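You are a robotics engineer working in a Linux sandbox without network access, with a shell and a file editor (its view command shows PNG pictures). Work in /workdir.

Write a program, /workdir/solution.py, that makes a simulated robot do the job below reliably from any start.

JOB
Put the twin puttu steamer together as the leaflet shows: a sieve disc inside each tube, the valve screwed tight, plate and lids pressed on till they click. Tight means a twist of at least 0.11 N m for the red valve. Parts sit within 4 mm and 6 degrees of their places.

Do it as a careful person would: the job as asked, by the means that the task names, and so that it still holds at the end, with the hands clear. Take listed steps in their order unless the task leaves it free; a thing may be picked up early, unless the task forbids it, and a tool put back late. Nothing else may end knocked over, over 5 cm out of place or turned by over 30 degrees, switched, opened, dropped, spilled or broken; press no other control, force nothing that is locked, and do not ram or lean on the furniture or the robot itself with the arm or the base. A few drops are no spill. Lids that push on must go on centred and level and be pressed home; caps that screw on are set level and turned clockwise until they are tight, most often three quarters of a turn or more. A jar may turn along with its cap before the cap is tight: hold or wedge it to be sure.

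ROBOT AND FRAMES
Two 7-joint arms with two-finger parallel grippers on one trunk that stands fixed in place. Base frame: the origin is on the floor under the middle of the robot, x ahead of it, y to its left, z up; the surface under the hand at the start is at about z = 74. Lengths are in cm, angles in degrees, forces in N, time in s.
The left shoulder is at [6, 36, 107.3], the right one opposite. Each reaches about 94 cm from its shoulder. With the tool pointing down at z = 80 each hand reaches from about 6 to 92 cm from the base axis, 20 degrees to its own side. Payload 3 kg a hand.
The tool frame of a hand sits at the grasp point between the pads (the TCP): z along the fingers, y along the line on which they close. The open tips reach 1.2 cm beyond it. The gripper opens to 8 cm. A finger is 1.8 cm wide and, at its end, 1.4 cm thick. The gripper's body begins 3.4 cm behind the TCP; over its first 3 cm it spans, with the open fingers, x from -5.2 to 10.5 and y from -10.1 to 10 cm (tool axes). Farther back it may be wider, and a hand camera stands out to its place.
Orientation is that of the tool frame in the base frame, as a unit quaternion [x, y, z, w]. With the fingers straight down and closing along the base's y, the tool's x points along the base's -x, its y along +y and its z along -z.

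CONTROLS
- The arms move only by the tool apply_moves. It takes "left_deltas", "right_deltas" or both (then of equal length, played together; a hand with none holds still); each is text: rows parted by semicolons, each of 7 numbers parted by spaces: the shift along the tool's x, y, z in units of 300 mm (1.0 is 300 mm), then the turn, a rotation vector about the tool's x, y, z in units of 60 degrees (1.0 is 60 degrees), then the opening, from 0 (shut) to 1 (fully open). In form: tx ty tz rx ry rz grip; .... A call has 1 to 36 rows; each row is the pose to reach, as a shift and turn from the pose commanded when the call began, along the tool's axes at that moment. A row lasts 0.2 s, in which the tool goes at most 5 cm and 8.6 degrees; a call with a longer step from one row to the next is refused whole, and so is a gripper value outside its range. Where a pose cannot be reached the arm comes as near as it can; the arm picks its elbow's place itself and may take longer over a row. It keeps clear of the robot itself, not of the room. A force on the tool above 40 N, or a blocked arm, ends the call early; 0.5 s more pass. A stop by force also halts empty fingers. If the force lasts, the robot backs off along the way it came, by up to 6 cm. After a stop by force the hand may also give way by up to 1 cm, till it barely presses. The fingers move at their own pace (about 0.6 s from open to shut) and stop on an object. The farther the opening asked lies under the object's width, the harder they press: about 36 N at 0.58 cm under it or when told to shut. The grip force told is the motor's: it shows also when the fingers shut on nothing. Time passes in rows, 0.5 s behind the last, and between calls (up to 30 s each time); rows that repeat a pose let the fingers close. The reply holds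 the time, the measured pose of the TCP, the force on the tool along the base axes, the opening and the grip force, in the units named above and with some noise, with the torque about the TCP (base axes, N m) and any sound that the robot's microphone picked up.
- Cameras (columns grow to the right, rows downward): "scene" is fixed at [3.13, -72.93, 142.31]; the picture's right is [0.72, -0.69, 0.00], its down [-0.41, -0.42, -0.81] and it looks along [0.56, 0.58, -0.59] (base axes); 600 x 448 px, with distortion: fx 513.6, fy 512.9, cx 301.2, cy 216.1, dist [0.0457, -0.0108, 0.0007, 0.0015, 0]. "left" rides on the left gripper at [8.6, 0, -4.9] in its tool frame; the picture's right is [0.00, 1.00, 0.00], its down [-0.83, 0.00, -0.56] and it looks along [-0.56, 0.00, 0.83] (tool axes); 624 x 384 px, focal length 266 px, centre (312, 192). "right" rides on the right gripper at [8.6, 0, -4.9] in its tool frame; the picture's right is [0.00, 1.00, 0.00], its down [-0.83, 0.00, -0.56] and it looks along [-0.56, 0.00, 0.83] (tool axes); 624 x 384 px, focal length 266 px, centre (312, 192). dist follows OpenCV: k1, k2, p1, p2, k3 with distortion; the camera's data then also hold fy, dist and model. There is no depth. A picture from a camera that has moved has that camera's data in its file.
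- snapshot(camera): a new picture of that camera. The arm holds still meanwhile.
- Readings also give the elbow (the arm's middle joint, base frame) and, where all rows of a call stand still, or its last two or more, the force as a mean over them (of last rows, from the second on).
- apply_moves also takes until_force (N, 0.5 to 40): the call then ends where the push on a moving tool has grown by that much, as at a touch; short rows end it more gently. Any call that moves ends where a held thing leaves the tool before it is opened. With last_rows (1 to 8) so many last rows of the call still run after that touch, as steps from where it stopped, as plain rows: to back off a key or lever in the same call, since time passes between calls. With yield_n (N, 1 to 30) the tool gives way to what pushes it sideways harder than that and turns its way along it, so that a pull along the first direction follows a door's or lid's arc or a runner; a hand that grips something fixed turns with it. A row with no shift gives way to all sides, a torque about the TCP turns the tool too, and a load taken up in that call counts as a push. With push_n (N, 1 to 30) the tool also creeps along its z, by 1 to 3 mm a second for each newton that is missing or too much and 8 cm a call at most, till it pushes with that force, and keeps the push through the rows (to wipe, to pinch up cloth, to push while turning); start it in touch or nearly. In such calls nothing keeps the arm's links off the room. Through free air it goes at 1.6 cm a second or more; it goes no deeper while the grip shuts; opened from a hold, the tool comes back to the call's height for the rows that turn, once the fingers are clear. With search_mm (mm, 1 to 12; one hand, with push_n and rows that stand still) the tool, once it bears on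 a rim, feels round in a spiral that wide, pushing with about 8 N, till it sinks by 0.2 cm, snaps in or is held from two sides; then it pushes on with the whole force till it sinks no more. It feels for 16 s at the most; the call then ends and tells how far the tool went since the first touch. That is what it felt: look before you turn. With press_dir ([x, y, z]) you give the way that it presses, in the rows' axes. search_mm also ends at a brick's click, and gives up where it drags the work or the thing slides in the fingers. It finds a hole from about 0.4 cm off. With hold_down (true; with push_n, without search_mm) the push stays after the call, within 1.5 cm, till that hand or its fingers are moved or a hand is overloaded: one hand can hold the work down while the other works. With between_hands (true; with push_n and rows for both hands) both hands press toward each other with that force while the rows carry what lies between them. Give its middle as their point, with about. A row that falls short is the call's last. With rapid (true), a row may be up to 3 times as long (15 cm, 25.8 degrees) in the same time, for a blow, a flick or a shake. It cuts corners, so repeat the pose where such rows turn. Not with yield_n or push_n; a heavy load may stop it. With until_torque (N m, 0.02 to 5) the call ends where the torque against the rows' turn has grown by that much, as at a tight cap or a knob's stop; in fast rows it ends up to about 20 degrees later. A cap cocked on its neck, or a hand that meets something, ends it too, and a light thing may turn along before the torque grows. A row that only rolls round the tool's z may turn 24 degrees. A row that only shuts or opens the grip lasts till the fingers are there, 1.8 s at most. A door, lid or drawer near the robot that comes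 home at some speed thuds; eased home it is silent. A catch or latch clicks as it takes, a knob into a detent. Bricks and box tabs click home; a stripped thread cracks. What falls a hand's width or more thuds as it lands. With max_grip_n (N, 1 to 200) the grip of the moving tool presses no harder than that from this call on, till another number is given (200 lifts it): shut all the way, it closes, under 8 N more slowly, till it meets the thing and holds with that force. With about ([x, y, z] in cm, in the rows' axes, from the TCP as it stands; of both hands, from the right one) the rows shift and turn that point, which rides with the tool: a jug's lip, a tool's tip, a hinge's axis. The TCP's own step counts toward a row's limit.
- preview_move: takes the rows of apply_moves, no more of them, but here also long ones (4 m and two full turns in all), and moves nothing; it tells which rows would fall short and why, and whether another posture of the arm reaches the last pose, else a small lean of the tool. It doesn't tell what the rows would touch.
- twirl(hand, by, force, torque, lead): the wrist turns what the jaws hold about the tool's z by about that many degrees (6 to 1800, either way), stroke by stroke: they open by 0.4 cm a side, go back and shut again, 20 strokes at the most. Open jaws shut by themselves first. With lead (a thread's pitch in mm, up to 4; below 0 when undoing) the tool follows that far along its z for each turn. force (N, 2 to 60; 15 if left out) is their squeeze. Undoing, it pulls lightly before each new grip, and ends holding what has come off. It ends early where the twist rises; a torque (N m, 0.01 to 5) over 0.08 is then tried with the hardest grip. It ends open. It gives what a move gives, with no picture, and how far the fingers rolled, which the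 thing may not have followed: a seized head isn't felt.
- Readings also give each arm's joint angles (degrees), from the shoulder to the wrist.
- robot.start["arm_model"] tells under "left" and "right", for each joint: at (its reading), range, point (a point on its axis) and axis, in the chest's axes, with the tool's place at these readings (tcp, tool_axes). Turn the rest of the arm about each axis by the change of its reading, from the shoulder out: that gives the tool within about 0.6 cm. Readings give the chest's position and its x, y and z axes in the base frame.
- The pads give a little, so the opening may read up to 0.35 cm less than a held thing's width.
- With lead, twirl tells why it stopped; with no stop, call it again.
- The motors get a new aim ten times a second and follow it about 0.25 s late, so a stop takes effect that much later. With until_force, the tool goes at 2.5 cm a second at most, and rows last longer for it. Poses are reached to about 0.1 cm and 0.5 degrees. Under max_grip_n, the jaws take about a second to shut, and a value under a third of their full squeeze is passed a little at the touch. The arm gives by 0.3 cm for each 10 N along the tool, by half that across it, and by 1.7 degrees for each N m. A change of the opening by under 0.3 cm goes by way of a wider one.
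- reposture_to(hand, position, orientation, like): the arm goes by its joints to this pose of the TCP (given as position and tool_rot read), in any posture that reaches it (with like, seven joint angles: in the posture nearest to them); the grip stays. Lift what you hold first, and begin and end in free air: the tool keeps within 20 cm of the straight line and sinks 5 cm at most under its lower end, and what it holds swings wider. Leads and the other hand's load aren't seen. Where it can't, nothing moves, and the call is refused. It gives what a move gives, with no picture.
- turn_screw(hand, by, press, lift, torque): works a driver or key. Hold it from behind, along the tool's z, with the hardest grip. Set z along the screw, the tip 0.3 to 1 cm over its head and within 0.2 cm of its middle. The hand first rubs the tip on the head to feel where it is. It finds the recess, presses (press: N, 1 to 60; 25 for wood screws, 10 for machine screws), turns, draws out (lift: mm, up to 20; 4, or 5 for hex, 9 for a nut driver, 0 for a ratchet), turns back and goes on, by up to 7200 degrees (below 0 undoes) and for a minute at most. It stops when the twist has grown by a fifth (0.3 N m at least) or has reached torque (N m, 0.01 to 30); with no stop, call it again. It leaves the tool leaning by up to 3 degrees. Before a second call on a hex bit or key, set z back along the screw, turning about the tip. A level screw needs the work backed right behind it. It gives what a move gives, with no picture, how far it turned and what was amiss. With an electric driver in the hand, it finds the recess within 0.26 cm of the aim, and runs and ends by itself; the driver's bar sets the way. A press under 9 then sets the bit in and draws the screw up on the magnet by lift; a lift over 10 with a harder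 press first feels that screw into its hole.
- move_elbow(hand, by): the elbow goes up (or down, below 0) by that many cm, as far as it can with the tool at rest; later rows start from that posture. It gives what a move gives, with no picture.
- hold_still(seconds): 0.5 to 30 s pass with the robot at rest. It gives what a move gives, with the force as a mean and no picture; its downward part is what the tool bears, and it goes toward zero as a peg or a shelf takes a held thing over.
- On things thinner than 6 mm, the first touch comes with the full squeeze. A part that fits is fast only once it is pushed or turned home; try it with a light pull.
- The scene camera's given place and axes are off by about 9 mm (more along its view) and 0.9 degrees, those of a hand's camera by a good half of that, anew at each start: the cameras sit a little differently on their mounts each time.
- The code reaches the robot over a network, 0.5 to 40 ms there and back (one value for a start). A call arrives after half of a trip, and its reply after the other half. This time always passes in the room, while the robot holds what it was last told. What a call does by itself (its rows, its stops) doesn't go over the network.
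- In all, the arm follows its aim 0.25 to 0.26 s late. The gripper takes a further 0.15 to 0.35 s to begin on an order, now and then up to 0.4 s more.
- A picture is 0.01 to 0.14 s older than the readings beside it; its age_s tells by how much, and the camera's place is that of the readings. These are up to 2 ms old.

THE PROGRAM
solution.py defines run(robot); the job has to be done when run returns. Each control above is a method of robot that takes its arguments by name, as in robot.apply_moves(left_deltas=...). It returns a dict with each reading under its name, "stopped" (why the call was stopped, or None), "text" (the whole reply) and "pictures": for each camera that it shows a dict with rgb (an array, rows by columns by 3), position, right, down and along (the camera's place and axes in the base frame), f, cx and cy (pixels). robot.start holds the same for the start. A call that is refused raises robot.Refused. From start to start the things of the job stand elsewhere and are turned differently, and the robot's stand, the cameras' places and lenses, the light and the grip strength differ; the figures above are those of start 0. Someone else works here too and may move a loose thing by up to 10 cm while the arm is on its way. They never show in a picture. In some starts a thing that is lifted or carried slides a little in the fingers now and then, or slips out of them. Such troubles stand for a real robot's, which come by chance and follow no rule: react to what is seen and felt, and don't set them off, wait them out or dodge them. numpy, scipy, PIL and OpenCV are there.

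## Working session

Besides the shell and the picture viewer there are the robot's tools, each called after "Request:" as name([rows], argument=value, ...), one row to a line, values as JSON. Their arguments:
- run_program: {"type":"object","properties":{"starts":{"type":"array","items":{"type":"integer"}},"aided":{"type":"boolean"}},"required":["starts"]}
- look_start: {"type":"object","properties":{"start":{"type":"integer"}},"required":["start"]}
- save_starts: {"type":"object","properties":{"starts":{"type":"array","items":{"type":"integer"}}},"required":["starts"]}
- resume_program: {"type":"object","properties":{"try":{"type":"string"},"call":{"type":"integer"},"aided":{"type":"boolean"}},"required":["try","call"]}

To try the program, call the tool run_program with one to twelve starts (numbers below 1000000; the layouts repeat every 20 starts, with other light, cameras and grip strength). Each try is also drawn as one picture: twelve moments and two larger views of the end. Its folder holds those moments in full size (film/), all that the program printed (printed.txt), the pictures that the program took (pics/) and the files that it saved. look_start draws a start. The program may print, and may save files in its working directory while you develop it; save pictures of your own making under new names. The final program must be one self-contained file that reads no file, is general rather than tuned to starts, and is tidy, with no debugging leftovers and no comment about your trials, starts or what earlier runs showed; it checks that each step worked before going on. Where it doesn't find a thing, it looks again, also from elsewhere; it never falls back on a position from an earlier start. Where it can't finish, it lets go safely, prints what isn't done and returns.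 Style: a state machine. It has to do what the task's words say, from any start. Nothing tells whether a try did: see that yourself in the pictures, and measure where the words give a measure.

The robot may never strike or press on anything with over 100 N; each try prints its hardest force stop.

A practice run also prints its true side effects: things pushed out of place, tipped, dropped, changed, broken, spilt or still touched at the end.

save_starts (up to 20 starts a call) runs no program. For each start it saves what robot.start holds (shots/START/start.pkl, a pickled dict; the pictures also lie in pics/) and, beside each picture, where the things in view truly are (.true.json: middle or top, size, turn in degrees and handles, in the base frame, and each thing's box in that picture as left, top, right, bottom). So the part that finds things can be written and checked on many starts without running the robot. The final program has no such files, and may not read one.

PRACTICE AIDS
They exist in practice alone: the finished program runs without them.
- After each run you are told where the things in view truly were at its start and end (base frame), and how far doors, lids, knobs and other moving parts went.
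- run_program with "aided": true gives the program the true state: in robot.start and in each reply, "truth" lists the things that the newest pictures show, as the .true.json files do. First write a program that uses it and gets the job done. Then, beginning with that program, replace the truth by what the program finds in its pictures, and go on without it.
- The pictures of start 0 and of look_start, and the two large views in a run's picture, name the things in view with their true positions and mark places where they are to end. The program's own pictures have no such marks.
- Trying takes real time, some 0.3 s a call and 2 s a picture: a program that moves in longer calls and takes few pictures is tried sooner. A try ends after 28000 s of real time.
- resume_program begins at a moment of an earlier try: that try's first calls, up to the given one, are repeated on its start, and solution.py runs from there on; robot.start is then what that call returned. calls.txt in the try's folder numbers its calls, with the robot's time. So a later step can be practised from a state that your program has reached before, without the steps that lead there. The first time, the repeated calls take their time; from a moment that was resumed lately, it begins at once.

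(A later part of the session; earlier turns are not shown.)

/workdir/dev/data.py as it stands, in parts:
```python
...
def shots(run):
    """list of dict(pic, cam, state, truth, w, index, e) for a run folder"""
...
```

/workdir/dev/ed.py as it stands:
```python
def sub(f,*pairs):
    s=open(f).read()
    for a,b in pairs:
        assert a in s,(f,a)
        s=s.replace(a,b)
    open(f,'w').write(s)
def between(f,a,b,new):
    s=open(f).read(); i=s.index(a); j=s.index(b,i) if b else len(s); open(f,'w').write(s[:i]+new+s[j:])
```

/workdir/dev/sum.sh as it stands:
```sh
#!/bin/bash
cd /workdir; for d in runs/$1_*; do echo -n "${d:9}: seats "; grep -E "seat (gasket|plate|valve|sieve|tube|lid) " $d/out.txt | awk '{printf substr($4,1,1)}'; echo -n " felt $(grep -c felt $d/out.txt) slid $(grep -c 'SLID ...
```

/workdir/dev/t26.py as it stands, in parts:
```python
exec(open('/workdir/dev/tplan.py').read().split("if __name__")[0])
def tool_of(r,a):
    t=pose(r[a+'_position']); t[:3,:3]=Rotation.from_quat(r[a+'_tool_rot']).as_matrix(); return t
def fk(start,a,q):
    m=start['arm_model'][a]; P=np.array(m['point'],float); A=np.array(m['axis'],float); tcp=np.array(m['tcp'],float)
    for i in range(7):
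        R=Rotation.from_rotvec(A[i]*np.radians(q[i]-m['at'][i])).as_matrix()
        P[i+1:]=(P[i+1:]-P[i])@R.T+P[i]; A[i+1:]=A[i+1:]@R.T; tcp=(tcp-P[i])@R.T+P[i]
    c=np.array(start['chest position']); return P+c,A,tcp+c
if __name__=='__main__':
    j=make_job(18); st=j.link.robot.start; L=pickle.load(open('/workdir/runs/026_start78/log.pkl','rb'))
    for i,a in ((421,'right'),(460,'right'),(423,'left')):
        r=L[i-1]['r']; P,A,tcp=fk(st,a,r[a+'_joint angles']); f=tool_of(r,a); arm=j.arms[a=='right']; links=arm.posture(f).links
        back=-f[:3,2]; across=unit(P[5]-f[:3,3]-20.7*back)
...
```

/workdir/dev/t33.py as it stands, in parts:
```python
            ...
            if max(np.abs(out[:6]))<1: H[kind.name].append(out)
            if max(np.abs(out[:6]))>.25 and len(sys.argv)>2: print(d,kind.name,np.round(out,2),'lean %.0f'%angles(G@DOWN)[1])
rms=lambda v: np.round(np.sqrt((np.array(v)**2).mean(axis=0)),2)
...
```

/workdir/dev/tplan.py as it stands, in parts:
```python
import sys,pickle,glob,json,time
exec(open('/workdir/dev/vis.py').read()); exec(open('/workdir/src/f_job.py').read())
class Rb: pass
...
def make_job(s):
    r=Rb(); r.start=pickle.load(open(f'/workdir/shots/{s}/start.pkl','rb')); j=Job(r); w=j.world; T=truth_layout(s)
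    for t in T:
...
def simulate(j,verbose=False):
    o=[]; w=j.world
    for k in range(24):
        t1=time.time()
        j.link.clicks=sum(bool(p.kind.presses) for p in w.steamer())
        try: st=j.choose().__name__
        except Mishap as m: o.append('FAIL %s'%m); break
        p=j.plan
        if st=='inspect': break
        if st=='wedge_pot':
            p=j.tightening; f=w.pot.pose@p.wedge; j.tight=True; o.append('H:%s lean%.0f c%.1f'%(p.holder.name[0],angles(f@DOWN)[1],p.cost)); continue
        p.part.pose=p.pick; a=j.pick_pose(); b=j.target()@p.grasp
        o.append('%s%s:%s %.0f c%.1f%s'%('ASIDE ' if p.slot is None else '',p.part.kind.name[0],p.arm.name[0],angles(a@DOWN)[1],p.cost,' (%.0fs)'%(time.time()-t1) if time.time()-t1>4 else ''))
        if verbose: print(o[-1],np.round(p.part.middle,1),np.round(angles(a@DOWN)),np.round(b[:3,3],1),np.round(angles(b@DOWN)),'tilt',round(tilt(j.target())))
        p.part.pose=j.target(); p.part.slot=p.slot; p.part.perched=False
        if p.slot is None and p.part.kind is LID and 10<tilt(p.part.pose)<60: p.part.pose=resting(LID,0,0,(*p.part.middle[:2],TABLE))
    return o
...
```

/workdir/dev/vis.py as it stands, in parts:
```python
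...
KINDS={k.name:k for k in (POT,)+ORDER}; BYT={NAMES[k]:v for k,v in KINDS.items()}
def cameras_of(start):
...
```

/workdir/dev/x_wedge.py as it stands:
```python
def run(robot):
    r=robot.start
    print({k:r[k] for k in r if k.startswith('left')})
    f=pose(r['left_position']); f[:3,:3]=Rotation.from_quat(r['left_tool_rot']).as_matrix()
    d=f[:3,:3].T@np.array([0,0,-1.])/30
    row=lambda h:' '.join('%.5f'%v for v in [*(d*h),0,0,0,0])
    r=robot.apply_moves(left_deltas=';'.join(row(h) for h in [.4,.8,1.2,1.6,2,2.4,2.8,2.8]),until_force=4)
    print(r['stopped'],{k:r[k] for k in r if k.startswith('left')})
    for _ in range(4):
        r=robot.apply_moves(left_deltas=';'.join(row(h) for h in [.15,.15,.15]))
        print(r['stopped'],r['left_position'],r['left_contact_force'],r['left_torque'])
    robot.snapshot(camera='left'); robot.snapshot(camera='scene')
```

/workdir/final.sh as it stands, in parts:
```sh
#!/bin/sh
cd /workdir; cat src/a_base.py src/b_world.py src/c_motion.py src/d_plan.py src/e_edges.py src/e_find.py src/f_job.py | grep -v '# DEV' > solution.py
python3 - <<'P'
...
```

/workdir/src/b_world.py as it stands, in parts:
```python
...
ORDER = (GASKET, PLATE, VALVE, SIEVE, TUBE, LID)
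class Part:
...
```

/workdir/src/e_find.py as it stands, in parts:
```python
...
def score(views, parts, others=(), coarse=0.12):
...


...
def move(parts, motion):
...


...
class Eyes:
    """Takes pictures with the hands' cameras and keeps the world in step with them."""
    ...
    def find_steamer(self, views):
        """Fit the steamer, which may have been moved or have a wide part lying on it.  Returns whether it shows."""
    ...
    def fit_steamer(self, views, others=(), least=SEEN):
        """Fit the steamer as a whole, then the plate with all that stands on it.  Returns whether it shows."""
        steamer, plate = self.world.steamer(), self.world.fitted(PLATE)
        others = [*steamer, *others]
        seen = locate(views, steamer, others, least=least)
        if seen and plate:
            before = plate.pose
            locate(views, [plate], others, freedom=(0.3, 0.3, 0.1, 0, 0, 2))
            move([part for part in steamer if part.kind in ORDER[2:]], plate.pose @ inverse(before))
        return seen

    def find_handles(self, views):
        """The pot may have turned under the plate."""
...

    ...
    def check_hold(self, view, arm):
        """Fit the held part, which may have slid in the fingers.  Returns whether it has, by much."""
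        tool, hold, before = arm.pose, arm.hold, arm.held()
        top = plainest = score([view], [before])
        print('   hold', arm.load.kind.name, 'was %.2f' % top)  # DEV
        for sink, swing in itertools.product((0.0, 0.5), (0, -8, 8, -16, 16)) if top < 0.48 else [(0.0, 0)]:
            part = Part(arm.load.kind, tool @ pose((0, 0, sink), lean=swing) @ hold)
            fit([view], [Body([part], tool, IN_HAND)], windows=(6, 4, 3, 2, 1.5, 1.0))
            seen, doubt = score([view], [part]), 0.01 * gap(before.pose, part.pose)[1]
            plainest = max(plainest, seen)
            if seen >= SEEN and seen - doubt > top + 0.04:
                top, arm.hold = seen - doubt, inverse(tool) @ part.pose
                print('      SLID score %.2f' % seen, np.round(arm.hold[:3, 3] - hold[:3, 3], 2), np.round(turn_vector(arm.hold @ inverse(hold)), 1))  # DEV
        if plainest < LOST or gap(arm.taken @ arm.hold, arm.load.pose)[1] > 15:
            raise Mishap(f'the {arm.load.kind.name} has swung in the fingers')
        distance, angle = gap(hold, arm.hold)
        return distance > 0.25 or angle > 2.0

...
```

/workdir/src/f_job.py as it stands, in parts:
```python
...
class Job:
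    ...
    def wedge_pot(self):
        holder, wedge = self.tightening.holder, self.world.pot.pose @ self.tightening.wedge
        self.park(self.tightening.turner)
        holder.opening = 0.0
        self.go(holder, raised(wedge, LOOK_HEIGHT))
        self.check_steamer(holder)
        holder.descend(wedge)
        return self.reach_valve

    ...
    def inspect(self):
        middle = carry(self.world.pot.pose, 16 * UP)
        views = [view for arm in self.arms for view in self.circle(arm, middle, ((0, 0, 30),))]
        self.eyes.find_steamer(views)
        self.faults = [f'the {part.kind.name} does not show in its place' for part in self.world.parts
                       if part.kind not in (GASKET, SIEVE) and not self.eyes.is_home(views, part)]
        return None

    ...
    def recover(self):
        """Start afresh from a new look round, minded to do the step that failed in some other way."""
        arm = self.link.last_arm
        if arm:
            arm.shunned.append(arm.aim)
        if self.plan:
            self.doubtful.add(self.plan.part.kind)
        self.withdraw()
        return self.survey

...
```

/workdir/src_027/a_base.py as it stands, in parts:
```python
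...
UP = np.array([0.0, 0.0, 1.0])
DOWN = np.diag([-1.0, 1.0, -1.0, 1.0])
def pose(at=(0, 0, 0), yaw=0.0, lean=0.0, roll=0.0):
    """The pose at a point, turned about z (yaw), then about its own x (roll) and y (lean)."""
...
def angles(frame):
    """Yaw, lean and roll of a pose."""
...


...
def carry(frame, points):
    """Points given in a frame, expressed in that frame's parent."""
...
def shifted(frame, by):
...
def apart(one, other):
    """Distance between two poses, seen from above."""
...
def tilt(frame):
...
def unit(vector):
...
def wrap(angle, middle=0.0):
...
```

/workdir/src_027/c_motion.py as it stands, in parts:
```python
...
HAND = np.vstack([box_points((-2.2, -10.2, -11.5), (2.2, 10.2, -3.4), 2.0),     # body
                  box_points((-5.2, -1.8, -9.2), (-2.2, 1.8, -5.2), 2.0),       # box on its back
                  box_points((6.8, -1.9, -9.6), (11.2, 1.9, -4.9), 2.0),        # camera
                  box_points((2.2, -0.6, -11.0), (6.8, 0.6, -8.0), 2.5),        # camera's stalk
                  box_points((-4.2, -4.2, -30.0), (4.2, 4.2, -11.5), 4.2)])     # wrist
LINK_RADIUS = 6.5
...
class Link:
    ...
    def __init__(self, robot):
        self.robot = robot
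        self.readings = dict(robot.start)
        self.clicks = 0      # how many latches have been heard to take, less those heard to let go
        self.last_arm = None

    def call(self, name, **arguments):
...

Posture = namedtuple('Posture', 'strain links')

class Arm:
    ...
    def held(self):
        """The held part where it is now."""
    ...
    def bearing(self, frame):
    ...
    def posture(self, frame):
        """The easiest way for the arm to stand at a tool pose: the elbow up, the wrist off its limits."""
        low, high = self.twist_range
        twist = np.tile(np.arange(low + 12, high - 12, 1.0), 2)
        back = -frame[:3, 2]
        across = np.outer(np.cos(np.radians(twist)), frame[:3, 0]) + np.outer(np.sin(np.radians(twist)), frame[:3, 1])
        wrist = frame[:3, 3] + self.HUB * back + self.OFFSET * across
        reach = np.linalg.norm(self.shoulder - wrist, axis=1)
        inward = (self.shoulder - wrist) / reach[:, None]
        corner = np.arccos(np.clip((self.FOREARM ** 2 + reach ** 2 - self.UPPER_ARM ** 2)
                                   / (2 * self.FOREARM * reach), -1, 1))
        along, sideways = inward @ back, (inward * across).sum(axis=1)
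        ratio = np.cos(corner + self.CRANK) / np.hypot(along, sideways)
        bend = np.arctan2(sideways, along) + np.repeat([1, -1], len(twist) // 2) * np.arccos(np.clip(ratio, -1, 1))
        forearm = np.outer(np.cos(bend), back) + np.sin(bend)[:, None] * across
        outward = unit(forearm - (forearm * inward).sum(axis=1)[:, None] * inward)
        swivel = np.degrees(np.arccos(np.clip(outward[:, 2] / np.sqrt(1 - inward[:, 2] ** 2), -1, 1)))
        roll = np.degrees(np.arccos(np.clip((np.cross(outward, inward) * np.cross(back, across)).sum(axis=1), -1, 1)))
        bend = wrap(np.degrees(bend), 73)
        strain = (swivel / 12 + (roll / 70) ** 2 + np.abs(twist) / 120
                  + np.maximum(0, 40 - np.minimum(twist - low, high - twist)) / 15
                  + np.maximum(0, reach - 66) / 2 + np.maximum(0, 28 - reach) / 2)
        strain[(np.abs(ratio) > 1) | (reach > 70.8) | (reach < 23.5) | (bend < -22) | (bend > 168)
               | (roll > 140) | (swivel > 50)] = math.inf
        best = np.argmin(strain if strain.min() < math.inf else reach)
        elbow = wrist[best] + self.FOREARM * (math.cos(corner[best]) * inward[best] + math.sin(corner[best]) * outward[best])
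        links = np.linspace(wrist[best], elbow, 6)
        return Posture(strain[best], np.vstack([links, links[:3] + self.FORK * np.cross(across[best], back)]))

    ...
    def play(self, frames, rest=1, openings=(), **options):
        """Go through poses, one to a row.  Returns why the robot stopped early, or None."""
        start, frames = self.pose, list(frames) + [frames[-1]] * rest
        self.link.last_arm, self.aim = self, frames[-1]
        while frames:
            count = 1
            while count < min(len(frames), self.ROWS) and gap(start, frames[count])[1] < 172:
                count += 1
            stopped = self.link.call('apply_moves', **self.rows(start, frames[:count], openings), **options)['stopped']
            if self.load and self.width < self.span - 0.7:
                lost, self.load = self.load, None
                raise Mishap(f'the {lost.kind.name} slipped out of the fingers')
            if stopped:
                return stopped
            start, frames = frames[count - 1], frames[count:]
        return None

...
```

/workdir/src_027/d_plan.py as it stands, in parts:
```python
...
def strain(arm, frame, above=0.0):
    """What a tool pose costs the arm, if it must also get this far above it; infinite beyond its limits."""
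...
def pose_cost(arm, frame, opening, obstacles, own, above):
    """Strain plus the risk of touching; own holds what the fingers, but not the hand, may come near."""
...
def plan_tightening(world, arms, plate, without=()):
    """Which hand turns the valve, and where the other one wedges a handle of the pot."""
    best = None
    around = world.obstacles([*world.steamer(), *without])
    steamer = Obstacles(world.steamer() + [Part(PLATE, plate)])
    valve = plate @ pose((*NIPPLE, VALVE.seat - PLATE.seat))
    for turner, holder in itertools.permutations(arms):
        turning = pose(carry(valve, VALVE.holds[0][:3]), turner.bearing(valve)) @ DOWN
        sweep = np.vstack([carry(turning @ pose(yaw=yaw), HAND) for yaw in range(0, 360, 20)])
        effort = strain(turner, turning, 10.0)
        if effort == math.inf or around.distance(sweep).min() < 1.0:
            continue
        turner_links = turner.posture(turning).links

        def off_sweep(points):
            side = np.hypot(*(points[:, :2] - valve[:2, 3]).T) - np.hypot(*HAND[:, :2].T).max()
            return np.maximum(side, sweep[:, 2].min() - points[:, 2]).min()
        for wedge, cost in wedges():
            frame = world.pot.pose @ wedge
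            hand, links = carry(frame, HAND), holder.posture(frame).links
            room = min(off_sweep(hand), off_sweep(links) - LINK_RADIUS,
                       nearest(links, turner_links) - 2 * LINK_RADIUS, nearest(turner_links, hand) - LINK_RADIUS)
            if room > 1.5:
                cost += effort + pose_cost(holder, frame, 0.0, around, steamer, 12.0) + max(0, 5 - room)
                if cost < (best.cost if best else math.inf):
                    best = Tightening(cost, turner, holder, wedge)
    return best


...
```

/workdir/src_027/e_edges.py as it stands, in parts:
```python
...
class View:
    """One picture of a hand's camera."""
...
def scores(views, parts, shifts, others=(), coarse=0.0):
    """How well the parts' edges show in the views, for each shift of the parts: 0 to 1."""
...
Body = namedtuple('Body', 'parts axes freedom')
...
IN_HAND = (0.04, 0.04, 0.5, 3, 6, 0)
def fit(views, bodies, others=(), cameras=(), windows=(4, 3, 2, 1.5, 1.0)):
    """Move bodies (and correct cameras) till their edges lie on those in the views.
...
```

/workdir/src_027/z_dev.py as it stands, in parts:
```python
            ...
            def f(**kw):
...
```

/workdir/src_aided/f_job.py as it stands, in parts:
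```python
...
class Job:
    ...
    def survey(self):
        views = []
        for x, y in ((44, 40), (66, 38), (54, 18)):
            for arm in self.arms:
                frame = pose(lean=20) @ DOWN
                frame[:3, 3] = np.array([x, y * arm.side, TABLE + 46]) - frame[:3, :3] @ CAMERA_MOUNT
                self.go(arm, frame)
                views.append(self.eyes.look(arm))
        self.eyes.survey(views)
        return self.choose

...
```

```bash
cd /workdir; for s in 214 217 219; do ls -lt --time-style=full-iso runs/030_start$s/pics | sed -n 2p | cut -c30-; ls -l --time-style=full-iso runs/030_start$s | tail -5 | cut -c24-; done; ps aux | wc -l; ps aux --sort=-rss | head -5 | cut -c1-200; df -h /workdir /tmp | tail -2; du -sh runs
```

```text
92 1970-01-01 00:00:00.000000000 +0000 000_left.json
t 1271067 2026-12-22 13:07:53.674302383 +0000 log.pkl
t   12479 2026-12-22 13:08:10.262303083 +0000 out.txt
t   12288 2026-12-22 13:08:20.117338608 +0000 pics
t       0 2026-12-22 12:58:18.572673800 +0000 printed.txt
t   91990 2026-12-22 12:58:18.210583581 +0000 solution.py
94 1970-01-01 00:00:00.000000000 +0000 000_left.json
t 1261108 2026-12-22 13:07:45.422302035 +0000 log.pkl
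t   13617 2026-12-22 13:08:22.906303616 +0000 out.txt
t   12288 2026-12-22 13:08:18.313353627 +0000 pics
t       0 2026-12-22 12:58:18.845728055 +0000 printed.txt
t   91990 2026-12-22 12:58:18.490786501 +0000 solution.py
89 1970-01-01 00:00:00.000000000 +0000 000_left.json
t 1285054 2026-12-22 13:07:54.922302436 +0000 log.pkl
t   15806 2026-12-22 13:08:13.122303204 +0000 out.txt
t   12288 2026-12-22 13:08:18.086303413 +0000 pics
t       0 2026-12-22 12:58:44.020727081 +0000 printed.txt
t   91990 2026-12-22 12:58:43.604314274 +0000 solution.py
84
USER       PID %CPU %MEM    VSZ   RSS TTY      STAT START   TIME COMMAND
root         1  0.6  0.3  65380 13208 ?        S<Ll 12:24   0:17 /process_api --firecracker-init --addr 0.0.0.0:2024 --max-ws-buffer-size 32768 --block-local-connections --log-vsock-port 5002 --contro
agent      983  0.0  0.1   5788  4732 ?        Ss   12:25   0:00 bash /dev/fd/3
agent     2983  0.0  0.1   7112  4228 ?        R    13:09   0:00 ps aux --sort=-rss
/dev/vda        252G  2.4G   79G   3% /
/dev/vda        252G  2.4G   79G   3% /
891M	runs
```

```bash
cd /workdir; sed -n '/^def make_job/,$p' dev/tplan.py | cut -c1-260; cat > dev/t40.py <<'E'
exec(open('/workdir/dev/tplan.py').read().split("if __name__")[0])
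src=open('/workdir/dev/t26.py').read(); exec(src[src.index('def tool_of'):src.rindex("if __name__")])
J={}
for d in sorted(glob.glob('runs/0*')):
    try: L=pickle.load(open(d+'/log.pkl','rb'))
    except Exception: continue
    if not isinstance(L[0],dict) or 'name' not in L[0] or int(d[5:8])<16: continue
    S=[e for e in L if e['name']=='apply_moves' and e['state']=='reach_valve']
    if not S: continue
    lay=int(d.split('start')[1])%20; j=J.setdefault(lay,None) or make_job(lay); J[lay]=j; st=j.link.robot.start
    e=S[0]; r=e['r']; t='left' if 'left_deltas' in e['kw'] else 'right'; h='right' if t=='left' else 'left'
    v=[p for p in [x for x in L if x['state']=='wedge_pot' and 'world' in x][0]['world'] if p[0]=='valve'][0][1][:3,3]
    P,A,tcp=fk(st,h,r[h+'_joint angles']); f=tool_of(r,h); back=-f[:3,2]; hub=f[:3,3]+20.7*back; across=unit(P[5]-hub); links=np.linspace(P[5],P[3],6); fork=links[:3]+6.5*np.cross(across,back)
    hd=lambda p:np.hypot(*(np.atleast_2d(p)-v)[:,:2].T).min()
    if abs(r[h+'_joint angles'][4])>80: print(d[5:],'hub %.1f wrist %.1f fork %.1f z %.0f'%(hd(hub),hd(links),hd(fork),P[5][2]),'lean %.0f'%angles(f@DOWN)[1],'yaw-bearing %.0f'%wrap(angles(f@DOWN)[0]-j.arms[h=='right'].bearing(f)),np.round(r[h+'_joint angles']),'strain %.1f'%j.arms[h=='right'].posture(f).strain)
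E
python3 dev/t40.py
```

```text
def make_job(s):
    r=Rb(); r.start=pickle.load(open(f'/workdir/shots/{s}/start.pkl','rb')); j=Job(r); w=j.world; T=truth_layout(s)
    for t in T:
        if t['name']=='leaflet': w.leaflet=Leaflet(pose((*t['centre'][:2],TABLE),t['yaw']+90)@pose((-9.65,0,0)))
        elif t['name']=='puttu pot': w.pot=tpart(t)
        elif t['name'] in BYT: w.parts.append(tpart(t))
    return j
def simulate(j,verbose=False):
    o=[]; w=j.world
    for k in range(24):
        t1=time.time()
        j.link.clicks=sum(bool(p.kind.presses) for p in w.steamer())
        try: st=j.choose().__name__
        except Mishap as m: o.append('FAIL %s'%m); break
        p=j.plan
        if st=='inspect': break
        if st=='wedge_pot':
            p=j.tightening; f=w.pot.pose@p.wedge; j.tight=True; o.append('H:%s lean%.0f c%.1f'%(p.holder.name[0],angles(f@DOWN)[1],p.cost)); continue
        p.part.pose=p.pick; a=j.pick_pose(); b=j.target()@p.grasp
        o.append('%s%s:%s %.0f c%.1f%s'%('ASIDE ' if p.slot is None else '',p.part.kind.name[0],p.arm.name[0],angles(a@DOWN)[1],p.cost,' (%.0fs)'%(time.time()-t1) if time.time()-t1>4 else ''))
        if verbose: print(o[-1],np.round(p.part.middle,1),np.round(angles(a@DOWN)),np.round(b[:3,3],1),np.round(angles(b@DOWN)),'tilt',round(tilt(j.target())))
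        p.part.pose=j.target(); p.part.slot=p.slot; p.part.perched=False
        if p.slot is None and p.part.kind is LID and 10<tilt(p.part.pose)<60: p.part.pose=resting(LID,0,0,(*p.part.middle[:2],TABLE))
    return o
if __name__=='__main__':
  for s in map(int,sys.argv[1:]):
    j=make_job(s); t0=time.time(); n=len(j.world.parts); o=simulate(j)
    print(s,n,bool(j.world.leaflet),'%.1fs'%(time.time()-t0),' | '.join(o),flush=True)
019_start58 hub 25.1 wrist 19.4 fork 24.3 z 102 lean -28 yaw-bearing -34 [  33.   18.   15.  143.  112.   11. -143.] strain 1.1
025_start64 hub 24.8 wrist 23.5 fork 29.3 z 99 lean -28 yaw-bearing 1 [  53.   34.  -10.  119.  116.   -1. -102.] strain 0.0
026_start77 hub 25.0 wrist 19.5 fork 24.0 z 100 lean -35 yaw-bearing -24 [ -87.  -35.  139.  129.  118.   31. -120.] strain 1.6
026_start78 hub 24.7 wrist 18.1 fork 22.4 z 102 lean -28 yaw-bearing -34 [  10.   23.   37.  140.  117.    3. -153.] strain 1.1
026_start79 hub 23.6 wrist 19.9 fork 25.5 z 100 lean -28 yaw-bearing -13 [  19.   31.   22.  126. -109.   12.  106.] strain 0.4
030_start214 hub 22.9 wrist 18.0 fork 23.6 z 102 lean -22 yaw-bearing -27 [   9.   18.   25.  143.  113.    1. -135.] strain 0.6
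030_start217 hub 23.7 wrist 18.9 fork 14.0 z 103 lean -28 yaw-bearing 38 [ -12.   16.   44.  150.  119.    7. -158.] strain 2.1
030_start218 hub 24.8 wrist 19.5 fork 24.6 z 102 lean -28 yaw-bearing -34 [  36.   17.   12.  143.  110.   12. -140.] strain 1.1
030_start219 hub 23.7 wrist 20.0 fork 25.5 z 100 lean -28 yaw-bearing -24 [  16.   32.   30.  127. -100.   21.  107.] strain 1.2
```

```bash
cd /workdir; python3 dev/tplan.py $(seq 0 19) | grep -oE "^[0-9]+ |H:[^|]*|FAIL.*|ASIDE" | tr '\n' ' '; echo; python3 - <<'E'
import sys; sys.path.insert(0,'dev')
from ed import sub, between
sub('src/c_motion.py',
 ("Posture = namedtuple('Posture', 'strain links')", "# links are points along the forearm; wrists are where its end may be if the arm picks some other posture.\nPosture = namedtuple('Posture', 'strain links wrists')"),
 ("""        links = np.linspace(wrist[best], elbow, 6)
        return Posture(strain[best], np.vstack([links, links[:3] + self.FORK * np.cross(across[best], back)]))""",
  """        links, fork, possible = np.linspace(wrist[best], elbow, 6), self.FORK * np.cross(across, back), strain < math.inf
        return Posture(strain[best], np.vstack([links, links[:3] + fork[best]]),
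                       np.vstack([wrist[possible], (wrist + fork)[possible]]))"""),
 ("        self.last_arm = None\n", ""),
 ("        self.link.last_arm, self.aim = self, frames[-1]\n", "        self.aim = frames[-1]\n"))
sub('src/d_plan.py',
 ("            hand, links = carry(frame, HAND), holder.posture(frame).links\n", "            hand, (_, links, wrists) = carry(frame, HAND), holder.posture(frame)\n"),
 ("            if room > 1.5:\n                cost += effort + pose_cost(holder, frame, 0.0, around, steamer, 12.0) + max(0, 5 - room)\n",
  "            if room > 1.5 and len(wrists):\n                cost += max(0, 5 - room) + max(0, 2 + LINK_RADIUS - off_sweep(wrists))\n                cost += effort + pose_cost(holder, frame, 0.0, around, steamer, 12.0)\n"))
sub('src/f_job.py',
 ("        arm = self.link.last_arm\n        if arm:\n            arm.shunned.append(arm.aim)\n", "        for arm in self.arms:\n            if apart(arm.aim, arm.parking) > 1:\n                arm.shunned.append(arm.aim)\n"))
E
python3 dev/tplan.py $(seq 0 19) | grep -oE "^[0-9]+ |H:[^|]*|FAIL.*|ASIDE" | tr '\n' ' '; echo;  grep -E "^\[(1[6-9][0-9]) " runs/030_start213/out.txt | cut -c1-130 | tr -s ' ' | grep -v "'pot'" | head -48
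```

```text
0  H:l lean-28 c4.0  1  H:l lean-35 c3.6  2  H:l lean-28 c6.8  3  H:r lean-35 c3.9  4  H:l lean-28 c6.7  5  H:l lean-35 c4.7  6  H:l lean-35 c5.5  7  H:l lean-22 c5.2  8  H:l lean-28 c3.7  9  ASIDE H:l lean-28 c7.0  10  H:l lean-43 c4.8  11  H:l lean-22 c4.5  12  H:l lean-35 c4.8  13  H:l lean-43 c5.4  14  H:l lean-22 c5.3  15  H:l lean-43 c4.9  16  H:l lean-28 c4.8  17  H:r lean-28 c7.4  18  H:l lean-28 c5.6  19  H:r lean-28 c4.5  
0  H:l lean-28 c4.3  1  H:l lean-35 c3.6  2  H:l lean-35 c7.1  3  H:r lean-28 c4.3  4  H:l lean-28 c8.0  5  H:l lean-35 c4.8  6  H:l lean-35 c5.6  7  H:r lean-43 c4.9  8  H:l lean-35 c4.8  9  ASIDE H:l lean-28 c7.0  10  H:l lean-43 c4.8  11  H:r lean-28 c6.3  12  H:l lean-35 c5.0  13  H:l lean-43 c5.4  14  H:r lean-43 c6.2  15  H:l lean-43 c4.9  16  H:l lean-22 c5.3  17  H:l lean-43 c4.9  18  H:r lean-43 c6.6  19  H:r lean-28 c5.2  
[160 323s] true held sieve disc [-0.03 -0.04 -0.06] 0
[160 323s] hold sieve was 0.49
[160 323s] locate ['plate'] 1 score 0.67 [ 0.02 -0.02 -0.03] turn 0.2 
[162 330s] seat sieve off [0. 0.01 0.06] [-0.1, 0.0, -1.7]
[165 333s] locate ['sieve'] 1 score 0.57 [ 0.05 -0.02 0.03] turn 0.4 
[165 333s] home sieve True [ 0.05 -0.02 0.03] tilt 0.4
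[165 333s] locate ['sieve'] 1 score 0.57 [ 0.07 -0.04 0. ] turn 0.0 
[165 333s] == tube left 1 cost 0.1 [-45. -0. -0.] [-36. -0. -0.]
[167 336s] locate ['tube'] 1 score 0.63 [ 0.01 0.01 -0. ] turn 0.0 
[169 338s] locate ['tube'] 1 score 0.72 [-0.02 0.03 -0. ] turn 0.0 
[173 344s] locate ['tube'] 1 score 0.76 [ 0.08 -0.02 0. ] turn 0.0 
[175 349s] true held puttu tube [-0. -0.08 2.49] 1
[175 349s] hold tube was 0.22
[175 349s] locate ['plate'] 1 score 0.73 [-0. 0.01 0.02] turn 0.4 
[177 351s] true held puttu tube [-0.04 -0.08 2.43] 0
[177 351s] hold tube was 0.19
[177 351s] locate ['plate'] 1 score 0.72 [-0.01 -0.01 -0.01] turn 0.7 
[179 356s] seat tube off [0.03 0.01 2.52] [-0.1, 0.3, -0.5]
[181 358s] true held puttu tube [ 0.01 -0.09 2.42] 1
[181 358s] hold tube was 0.19
[181 358s] locate ['plate'] 1 score 0.72 [-0.01 -0. 0. ] turn 0.6 
[183 363s] seat tube off [ 0.05 -0.03 2.53] [0.9, 1.5, -0.6]
[185 364s] true held puttu tube [0.02 0. 2.4 ] 1
[185 364s] hold tube was 0.20
[185 364s] locate ['plate'] 1 score 0.71 [-0.01 0.01 0.02] turn 0.6 
[187 370s] seat tube off [ 0.21 -0.02 2.53] [-0.5, 0.5, 0.0]
[189 371s] true held puttu tube [ 0. -0.02 2.44] 1
[189 371s] hold tube was 0.20
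[189 371s] locate ['plate'] 1 score 0.66 [-0. -0. 0.] turn 0.6 
[191 376s] seat tube off [-0.01 0.08 2.5 ] [-1.3, -1.1, 0.2]
[193 378s] true held puttu tube [-0.07 -0.09 2.44] 1
[193 378s] hold tube was 0.19
[193 378s] locate ['plate'] 1 score 0.73 [-0.01 -0.01 -0.01] turn 0.7 
[195 383s] seat tube off [-0.11 -0.05 2.54] [0.5, 0.1, 0.4]
[197 385s] true held puttu tube [-0.04 0.06 2.47] 0
[197 385s] hold tube was 0.20
[197 385s] locate ['plate'] 1 score 0.73 [-0.01 -0.01 -0.01] turn 0.8 
[199 390s] seat tube off [ 0. -0.09 2.55] [0.2, 0.7, -0.3]
[199 390s] seat: the tube does not go in
```

```bash
cd /workdir; cat > dev/t25.py <<'E'
exec(open('/workdir/dev/vis.py').read())
import builtins; from collections import defaultdict
P=builtins.print; print=lambda *a,**k:0
class A: pass
R=defaultdict(list)
for run in sys.argv[1:]:
  for d in sorted(glob.glob(f'/workdir/runs/{run}*')):
    name=os.path.basename(d); cams=cameras_of(int(name.split('start')[1]))
    try: S=shots(name)
    except Exception as x: P(name,x); continue
    for k,s in enumerate(S):
        e=s['e']; c=s['cam']
        if s['state'] not in('bring','seat') or not s['truth'] or not e['arms'][c][0]: continue
        cams[c].error=e['mounts'][c]; v=View(s['pic'],cams[c],s['w']); kind=KINDS[e['arms'][c][0]]
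        if s['state']=='bring': a=A(); a.hold=e['arms'][c][1]; a.taken=v.tool; a.load=Part(kind,v.tool@a.hold); a.held=lambda: Part(a.load.kind,a.pose@a.hold)
        a.pose=v.tool; t=min(s['truth'],key=lambda t:np.linalg.norm(t['centre']-a.held().middle)); Y=pose(yaw=angles(v.tool@DOWN)[0])[:3,:3].T
        b=Y@(a.held().middle-t['centre']); msg=''
        try: Eyes.check_hold(None,v,a)
        except Mishap as m: msg=str(m)
        f=Y@(a.held().middle-t['centre']); R[kind.name].append(np.r_[b,f])
        if msg or np.abs(f).max()>.2 or np.abs(b).max()>.3: P(name,s['index'],kind.name,np.round(b,2),np.round(f,2),'tilt',t['tilt'],round(tilt(a.held().pose)),'%.2f'%score([v],[a.held()]),msg)
for k,v in R.items(): v=np.array(v); v=v[np.abs(v[:,:3]).max(axis=1)<.3]; P(k,len(v),'mean',np.round(v.mean(axis=0),2),'rms',np.round(np.sqrt((v**2).mean(axis=0)),2))
E
python3 - <<'E'
import sys; sys.path.insert(0,'dev')
from ed import sub, between
sub('src/e_find.py',
 ("""        for sink, swing in itertools.product((0.0, 0.5), (0, -8, 8, -16, 16)) if top < 0.48 else [(0.0, 0)]:
            part = Part(arm.load.kind, tool @ pose((0, 0, sink), lean=swing) @ hold)
            fit([view], [Body([part], tool, IN_HAND)], windows=(6, 4, 3, 2, 1.5, 1.0))
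""", """        axes, sinks = pose(tool[:3, 3], angles(tool)[0]), np.outer(np.arange(-0.6, 3, 0.12), -UP)
        for sunk, swing in itertools.product((False, True), (0, -8, 8, -16, 16)) if top < 0.48 else [(False, 0)]:
            part = Part(arm.load.kind, tool @ pose(lean=swing) @ hold)
            if sunk:
                part.pose = shifted(part.pose, sinks[scores([view], [part], sinks, coarse=0.2).argmax()])
            fit([view], [Body([part], axes, IN_HAND)], windows=(6, 4, 3, 2, 1.5, 1.0))
"""))
E
python3 dev/t25.py 030; tail -22 runs/030_start218/out.txt | cut -c1-110 | tr -s ' ' | head -9
```

```text
030_start213 175 tube [-0.01  0.07  2.49] [0.02 0.01 0.07] tilt 1 1 0.71 
030_start216 41 gasket [0.02 0.16 1.12] [ 0.17 -0.08 -0.07] tilt 9 8 0.79 
030_start216 77 valve [ 0.2   0.01 -0.2 ] [ 0.2   0.01 -0.2 ] tilt 1 0 0.49 
030_start216 79 valve [ 0.23 -0.04 -0.23] [ 0.22 -0.01 -0.17] tilt 1 1 0.59 
030_start216 140 sieve [ 0.21 -0.01 -0.18] [ 0.21 -0.01 -0.18] tilt 1 0 0.43 
030_start216 157 sieve [ 0.08  0.02 -0.26] [ 0.08  0.02 -0.26] tilt 1 0 0.35 
030_start216 159 sieve [ 0.1  -0.03 -0.21] [ 0.03 -0.02 -0.22] tilt 1 3 0.53 
030_start217 60 plate [ 0.42 -0.03  0.65] [ 0.06 -0.03 -0.05] tilt 10 10 0.55 
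030_start218 68 gasket [-0.01  0.07  0.52] [-0.01  0.03  0.07] tilt 4 4 0.80 
030_start218 249 tube [ 0.06 -0.03  1.73] [-0.   -0.02  0.01] tilt 0 0 0.67 
gasket 14 mean [ 0.07  0.01 -0.    0.07 -0.01 -0.07] rms [0.08 0.05 0.1  0.08 0.05 0.08]
plate 15 mean [ 0.02  0.04 -0.01  0.01  0.03 -0.03] rms [0.09 0.07 0.04 0.08 0.05 0.03]
valve 16 mean [ 0.03  0.02 -0.03  0.03  0.01 -0.02] rms [0.12 0.08 0.08 0.11 0.07 0.07]
sieve 24 mean [ 0.02  0.01 -0.08  0.02  0.01 -0.08] rms [0.08 0.08 0.11 0.07 0.07 0.11]
tube 29 mean [0.02 0.01 0.03 0.03 0.01 0.03] rms [0.06 0.07 0.07 0.06 0.07 0.06]
lid 22 mean [-0.02  0.01 -0.06 -0.02  0.   -0.06] rms [0.06 0.05 0.08 0.06 0.04 0.07]
[291 612s] locate ['lid'] 1 score 0.87 [ 0.03 -0.02 0. ] turn 0.0 
[297 627s] locate ['pot', 'lid'] 10 score 0.73 [-0.02 -0.01 0. ] turn 0.3 
[297 627s] locate ['plate'] 1 score 0.69 [ 0.02 -0.01 -0. ] turn 0.2 
[297 627s] locate ['lid'] 1 score 0.79 [-0. 0.01 0.02] turn 0.3 
[297 627s] home lid True [-0.05 0.06 0.02] tilt 0.3
[297 627s] locate ['lid'] 1 score 0.80 [ 0.01 -0. 0. ] turn 0.0 
[297 627s] locate ['lid'] 1 score 0.82 [-0.06 0.02 0.02] turn 0.2 
[297 627s] home lid True [-0.02 -0. 0.02] tilt 0.2
[297 627s] locate ['lid'] 1 score 0.81 [-0.05 0.01 0. ] turn 0.0 
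```

```bash
cd /workdir; grep -B1 "home plate" runs/030_start218/out.txt | cut -c1-110; grep -E "^\[(3[0-9]|[4-9][0-9]|10[0-9]|11[0-9]) " runs/030_start218/out.txt | grep -E "gasket" | grep -v "'pot'" | cut -c1-100 | tr -s ' '|head -30;  grep -E "^\[(30[0-9]|3[1-9][0-9]) " runs/030_start219/out.txt | grep -E " lid |'lid'|==" | cut -c1-100 | tr -s ' ' | tail -14
```

```text
[124 288s]    locate ['plate'] 1 score 0.81 [ 0.09  0.08 -0.  ] turn 0.2 
[124 288s]    home plate True [ 0.09  0.08 -0.  ] tilt 0.1
--
[297 627s]    locate ['plate'] 1 score 0.69 [ 0.  0. -0.] turn 0.2 
[297 627s]    home plate True [ 0.01  0.34 -0.01] tilt 0.1
[31 62s] gasket 0.86 [ 69.2 -30.9 74.7] tilt 0 False
[31 62s] gasket 0.86 [ 69.2 -30.9 74.7] tilt 0 True
[31 62s] gasket 0.86 [ 69.2 -30.9 74.7] tilt 0 True
[31 62s] == gasket right 0 cost 0.1 [-0. 0. 0.] [23. 0. 0.]
[33 81s] locate ['gasket'] 1 score 0.80 [ 0.08 0.09 -0. ] turn 0.0 
[35 83s] locate ['gasket'] 1 score 0.77 [ 0.05 -0.01 0. ] turn 0.0 
[39 88s] locate ['gasket'] 1 score 0.72 [-0.17 -0.13 0. ] turn 0.0 
[40 91s] bring: the gasket slipped out of the fingers
[53 111s] gasket 0.85 [ 69.3 -31.1 74.7] tilt 0 False
[53 111s] gasket 0.85 [ 69.3 -31.1 74.7] tilt 0 True
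[58 133s] gasket 0.82 [ 69.3 -31.1 74.7] tilt 0 False
[58 133s] == gasket right 0 cost 0.2 [0. 0. 0.] [53. 0. 0.]
[60 137s] locate ['gasket'] 1 score 0.80 [ 0.02 0.01 -0. ] turn 0.0 
[62 139s] locate ['gasket'] 1 score 0.78 [-0.01 -0. 0. ] turn 0.0 
[66 145s] locate ['gasket'] 1 score 0.71 [-0.27 -0.08 -0. ] turn 0.0 
[68 152s] true held orange gasket [ 0.01 -0.08 0.51] 4
[68 152s] hold gasket was 0.37
[70 153s] true held orange gasket [-0.01 0.02 0.02] 1
[70 153s] hold gasket was 0.70
[71 156s] seat: the gasket slipped out of the fingers
[105 245s] gasket 0.89 [43.6 -5. 83. ] tilt 0 False
[105 245s] gasket 0.81 [43.7 -5. 83. ] tilt 0 perched True
[105 245s] gasket 0.81 [43.7 -5. 83. ] tilt 0 perched True
[105 245s] gasket 0.81 [43.7 -5. 83. ] tilt 0 perched True
[105 245s] gasket 0.81 [43.7 -5. 83. ] tilt 0 perched True
[105 245s] gasket 0.81 [43.7 -5. 83. ] tilt 0 perched True
[341 699s] home lid True [ 0.07 0.02 -0.02] tilt 0.8
[341 699s] locate ['lid'] 1 score 0.87 [0.05 0.01 0. ] turn 0.0 
[341 699s] == lid right 1 cost 0.5 [45. -0. -0.] [69. 0. -0.]
[343 703s] locate ['lid'] 1 score 0.88 [0.04 0.05 0. ] turn 0.0 
[345 705s] locate ['lid'] 1 score 0.85 [-0.02 -0.02 0. ] turn 0.0 
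[350 711s] locate ['lid'] 1 score 0.67 [-0. -0.03 0. ] turn 0.0 
[352 718s] true held tube lid [ 0.02 0.01 -0.01] 0
[352 718s] hold lid was 0.48
[354 720s] true held tube lid [ 0.09 0.01 -0.04] 0
[354 720s] hold lid was 0.56
[356 725s] seat lid off [-0.02 -0.03 0.08] [0.2, -0.4, -1.4]
[359 728s] locate ['lid'] 1 score 0.82 [0.03 0. 0.02] turn 0.5 
[359 728s] home lid True [0.03 0. 0.02] tilt 0.5
[359 728s] locate ['lid'] 1 score 0.82 [0.02 0.01 0. ] turn 0.0 
```

```bash
cd /workdir; python3 - <<'E'
import sys; sys.path.insert(0,'dev')
from ed import sub, between
sub('src/e_find.py',
 ("Fit the steamer as a whole, then the plate with all that stands on it.", "Fit the steamer as a whole, then more finely by its plate."),
 ("move([part for part in steamer if part.kind in ORDER[2:]], plate.pose", "move([part for part in steamer if part is not plate], plate.pose"))
sub('src/f_job.py', ("        self.eyes.find_steamer(views)\n        self.faults", "        if self.eyes.find_steamer(views):\n            self.eyes.find_handles(views)\n        self.faults"))
E
./dev.sh
```

```text
(no output)
```

Request:
run_program(starts=[214,217,219,207,211,238], aided=true)

```text
start 214: the program ran to its end; ended at 535 s after 252 calls; force stops 0; side effects: none; picture: runs/031_start214/film.png
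truly, at the start (base frame, cm): puttu pot middle [53.4, 10.4, 78.7], turned 167.0 degrees; orange gasket middle [70.3, -22.7, 74.8], turned -95.0 degrees; sieve disc middle [58.5, 34.4, 75.8], turned -58.0 degrees; puttu tube middle [52.8, -12.3, 80.7], turned -103.0 degrees; sieve disc middle [68.5, -7.5, 75.8], turned -122.0 degrees; puttu tube middle [76.4, -49.6, 80.7], turned -38.0 degrees; socket plate middle [45.1, 34.3, 75.8], turned 93.0 degrees; red valve middle [68.8, 28.6, 75.3], turned 168.0 degrees; tube lid middle [46.6, -48.3, 75.5], turned -155.0 degrees; tube lid middle [62.1, -40.3, 75.5], turned 88.0 degrees; leaflet middle [89.4, -2.7, 87.3], turned -95.0 degrees
truly, at the end (base frame, cm): puttu pot middle [53.1, 10.6, 78.7], turned 166.0 degrees; orange gasket middle [53.1, 10.7, 83.0], turned -67.0 degrees; puttu tube middle [49.5, 11.6, 90.9], turned -85.0 degrees; puttu tube middle [56.8, 9.6, 90.9], turned -22.0 degrees; socket plate middle [53.1, 10.6, 84.4], turned 166.0 degrees; red valve middle [54.6, 16.2, 85.5], turned 140.0 degrees; tube lid middle [49.5, 11.6, 98.3], turned -94.0 degrees; tube lid middle [56.8, 9.6, 98.3], turned 119.0 degrees

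start 217: the program ran to its end; ended at 587 s after 287 calls; force stops 0; side effects: none; picture: runs/031_start217/film.png
truly, at the start (base frame, cm): puttu pot middle [45.3, -5.9, 78.7], turned 79.0 degrees; orange gasket middle [75.0, -23.6, 74.8], turned -86.0 degrees; sieve disc middle [63.1, -9.6, 75.8], turned -72.0 degrees; puttu tube middle [50.2, -27.7, 80.7], turned -146.0 degrees; sieve disc middle [70.6, 16.7, 75.8], turned 81.0 degrees; puttu tube middle [72.8, 0.6, 80.7], turned -62.0 degrees; socket plate middle [39.3, 19.8, 75.8], turned 84.0 degrees; red valve middle [71.7, 30.7, 75.3], turned -73.0 degrees; tube lid middle [54.0, -43.8, 75.5], turned -104.0 degrees; tube lid middle [68.7, -39.3, 75.5], turned 178.0 degrees
truly, at the end (base frame, cm): puttu pot middle [45.3, -6.0, 78.7], turned 75.0 degrees; orange gasket middle [45.3, -6.0, 83.0], turned -51.0 degrees; puttu tube middle [44.3, -9.7, 90.9], turned -139.0 degrees; puttu tube middle [46.2, -2.2, 90.9], turned -138.0 degrees; socket plate middle [45.3, -6.0, 84.4], turned -105.0 degrees; red valve middle [39.7, -4.5, 85.5], turned -123.0 degrees; tube lid middle [44.3, -9.7, 98.3], turned -59.0 degrees; tube lid middle [46.2, -2.2, 98.3], turned -136.0 degrees

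start 219: the program ran to its end; ended at 563 s after 273 calls; force stops 0; side effects: none; picture: runs/031_start219/film.png
truly, at the start (base frame, cm): puttu pot middle [53.5, 9.4, 78.7], turned -135.0 degrees; orange gasket middle [86.8, -23.7, 74.7], turned 161.0 degrees; sieve disc middle [62.9, 55.6, 75.8], turned -88.0 degrees; puttu tube middle [53.2, -32.1, 80.7], turned -14.0 degrees; sieve disc middle [77.2, 25.2, 75.8], turned 90.0 degrees; puttu tube middle [75.6, 0.5, 80.7], turned 73.0 degrees; socket plate middle [56.4, 35.4, 75.8], turned -86.0 degrees; red valve middle [68.7, 34.3, 75.3], turned 51.0 degrees; tube lid middle [69.2, -26.0, 75.5], turned 176.0 degrees; tube lid middle [52.0, -16.9, 75.5], turned -3.0 degrees
truly, at the end (base frame, cm): puttu pot middle [53.9, 9.2, 78.7], turned -139.0 degrees; orange gasket middle [53.9, 9.1, 83.0], turned -162.0 degrees; puttu tube middle [51.1, 6.7, 90.9], turned 27.0 degrees; puttu tube middle [56.8, 11.6, 90.9], turned -7.0 degrees; socket plate middle [53.9, 9.2, 84.4], turned 41.0 degrees; red valve middle [57.7, 4.8, 85.5], turned 17.0 degrees; tube lid middle [51.1, 6.7, 98.3], turned -158.0 degrees; tube lid middle [56.8, 11.6, 98.3], turned 7.0 degrees

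start 207: the program ran to its end; ended at 642 s after 303 calls; force stops 0; side effects: none; picture: runs/031_start207/film.png
truly, at the start (base frame, cm): puttu pot middle [53.6, 2.6, 78.7], turned -17.0 degrees; orange gasket middle [73.6, -21.4, 74.8], turned -87.0 degrees; sieve disc middle [72.4, 1.9, 75.8], turned -138.0 degrees; puttu tube middle [71.7, -35.1, 80.7], turned -72.0 degrees; sieve disc middle [71.1, 30.0, 75.8], turned -27.0 degrees; puttu tube middle [57.8, -31.3, 80.7], turned 107.0 degrees; socket plate middle [85.8, 37.1, 75.8], turned -16.0 degrees; red valve middle [47.5, 18.6, 75.3], turned -105.0 degrees; tube lid middle [47.2, -37.7, 75.5], turned 113.0 degrees; tube lid middle [50.8, -16.6, 75.5], turned 11.0 degrees; leaflet middle [90.0, 0.8, 87.3], turned -87.0 degrees
truly, at the end (base frame, cm): puttu pot middle [53.3, 2.8, 78.7], turned -19.0 degrees; orange gasket middle [53.3, 2.8, 83.0], turned -46.0 degrees; puttu tube middle [56.9, 1.6, 90.9], turned -112.0 degrees; puttu tube middle [49.7, 4.1, 90.9], turned 148.0 degrees; socket plate middle [53.3, 2.8, 84.4], turned 161.0 degrees; red valve middle [55.1, 8.3, 85.5], turned -77.0 degrees; tube lid middle [49.7, 4.1, 98.3], turned 154.0 degrees; tube lid middle [56.9, 1.6, 98.3], turned -8.0 degrees

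start 211: the program ran to its end; ended at 567 s after 277 calls; force stops 0; side effects: none; picture: runs/031_start211/film.png
truly, at the start (base frame, cm): puttu pot middle [55.7, 7.7, 78.7], turned -175.0 degrees; orange gasket middle [75.1, -23.9, 74.7], turned 6.0 degrees; sieve disc middle [82.9, 21.6, 75.8], turned -94.0 degrees; puttu tube middle [63.9, -7.9, 80.7], turned -94.0 degrees; sieve disc middle [81.2, 3.3, 75.8], turned -9.0 degrees; puttu tube middle [53.2, -21.4, 80.7], turned -30.0 degrees; socket plate middle [67.8, 45.2, 75.8], turned 44.0 degrees; red valve middle [72.2, 23.5, 75.3], turned -60.0 degrees; tube lid middle [60.0, -43.2, 75.5], turned -78.0 degrees; tube lid middle [77.6, -42.4, 75.5], turned -22.0 degrees
truly, at the end (base frame, cm): puttu pot middle [55.6, 7.6, 78.7], turned -177.0 degrees; orange gasket middle [55.6, 7.6, 83.0], turned 9.0 degrees; puttu tube middle [59.5, 7.7, 90.9], turned -76.0 degrees; puttu tube middle [51.9, 7.5, 90.9], turned 2.0 degrees; socket plate middle [55.6, 7.6, 84.4], turned 2.0 degrees; red valve middle [55.9, 1.8, 85.5], turned -101.0 degrees; tube lid middle [59.5, 7.7, 98.3], turned -78.0 degrees; tube lid middle [51.9, 7.5, 98.3], turned 26.0 degrees

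start 238: the program ran to its end; ended at 499 s after 244 calls; force stops 0; side effects: none; picture: runs/031_start238/film.png
truly, at the start (base frame, cm): puttu pot middle [43.7, -5.0, 78.7], turned 142.0 degrees; orange gasket middle [69.3, -30.8, 74.7], turned -175.0 degrees; sieve disc middle [40.8, 15.6, 75.8], turned 33.0 degrees; puttu tube middle [65.5, -11.0, 80.7], turned -44.0 degrees; sieve disc middle [69.9, 3.5, 75.8], turned 123.0 degrees; puttu tube middle [48.4, -31.2, 80.7], turned 162.0 degrees; socket plate middle [57.0, 20.0, 75.8], turned -90.0 degrees; red valve middle [62.4, 35.7, 75.3], turned -14.0 degrees; tube lid middle [42.3, -42.2, 75.5], turned 14.0 degrees; tube lid middle [52.4, -45.0, 75.5], turned -147.0 degrees
truly, at the end (base frame, cm): puttu pot middle [43.7, -4.8, 78.7], turned 141.0 degrees; orange gasket middle [43.7, -4.8, 83.0], turned -152.0 degrees; puttu tube middle [40.9, -2.4, 90.9], turned -104.0 degrees; puttu tube middle [46.7, -7.3, 90.9], turned -162.0 degrees; socket plate middle [43.7, -4.8, 84.4], turned 140.0 degrees; red valve middle [47.5, -0.4, 85.5], turned -50.0 degrees; tube lid middle [40.9, -2.4, 98.3], turned 34.0 degrees; tube lid middle [46.7, -7.3, 98.3], turned -97.0 degrees
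```

```bash
cd /workdir; sed -i 's/|pop|crack|stopped"/|pop|crack|limit at|END"/' dev/sum.sh; dev/sum.sh 031
```

```text
start207: seats gpvssttttttttll felt 0 slid 13 press 1 220 seat: the tube does not go in|303 OK|303 END wall 845 cpu 46 rss 242|
start211: seats gpvssttll felt 1 slid 8 press 1 235 stopped stopped in row 25 (right hand): the held thing left the tool; the commanded pose is now the measured one|235 bring: the lid slipped out of the fingers|277 OK|277 END wall 729 cpu 40 rss 249|
start214: seats gpvssttll felt 1 slid 7 press 1 252 OK|252 END wall 705 cpu 33 rss 238|
start217: seats gpvsstttll felt 2 slid 6 press 1 40 stopped stopped in row 18 (right hand): the held thing left the tool; the commanded pose is now the measured one|40 bring: the gasket slipped out of the fingers|287 OK|287 END wall 719 cpu 45 rss 239|
start219: seats gpvssttll felt 1 slid 6 press 1 35 approach: the gasket is no longer where it was|273 OK|273 END wall 687 cpu 44 rss 243|
start238: seats gpvssttll felt 1 slid 7 press 1 244 OK|244 END wall 674 cpu 33 rss 241|
```

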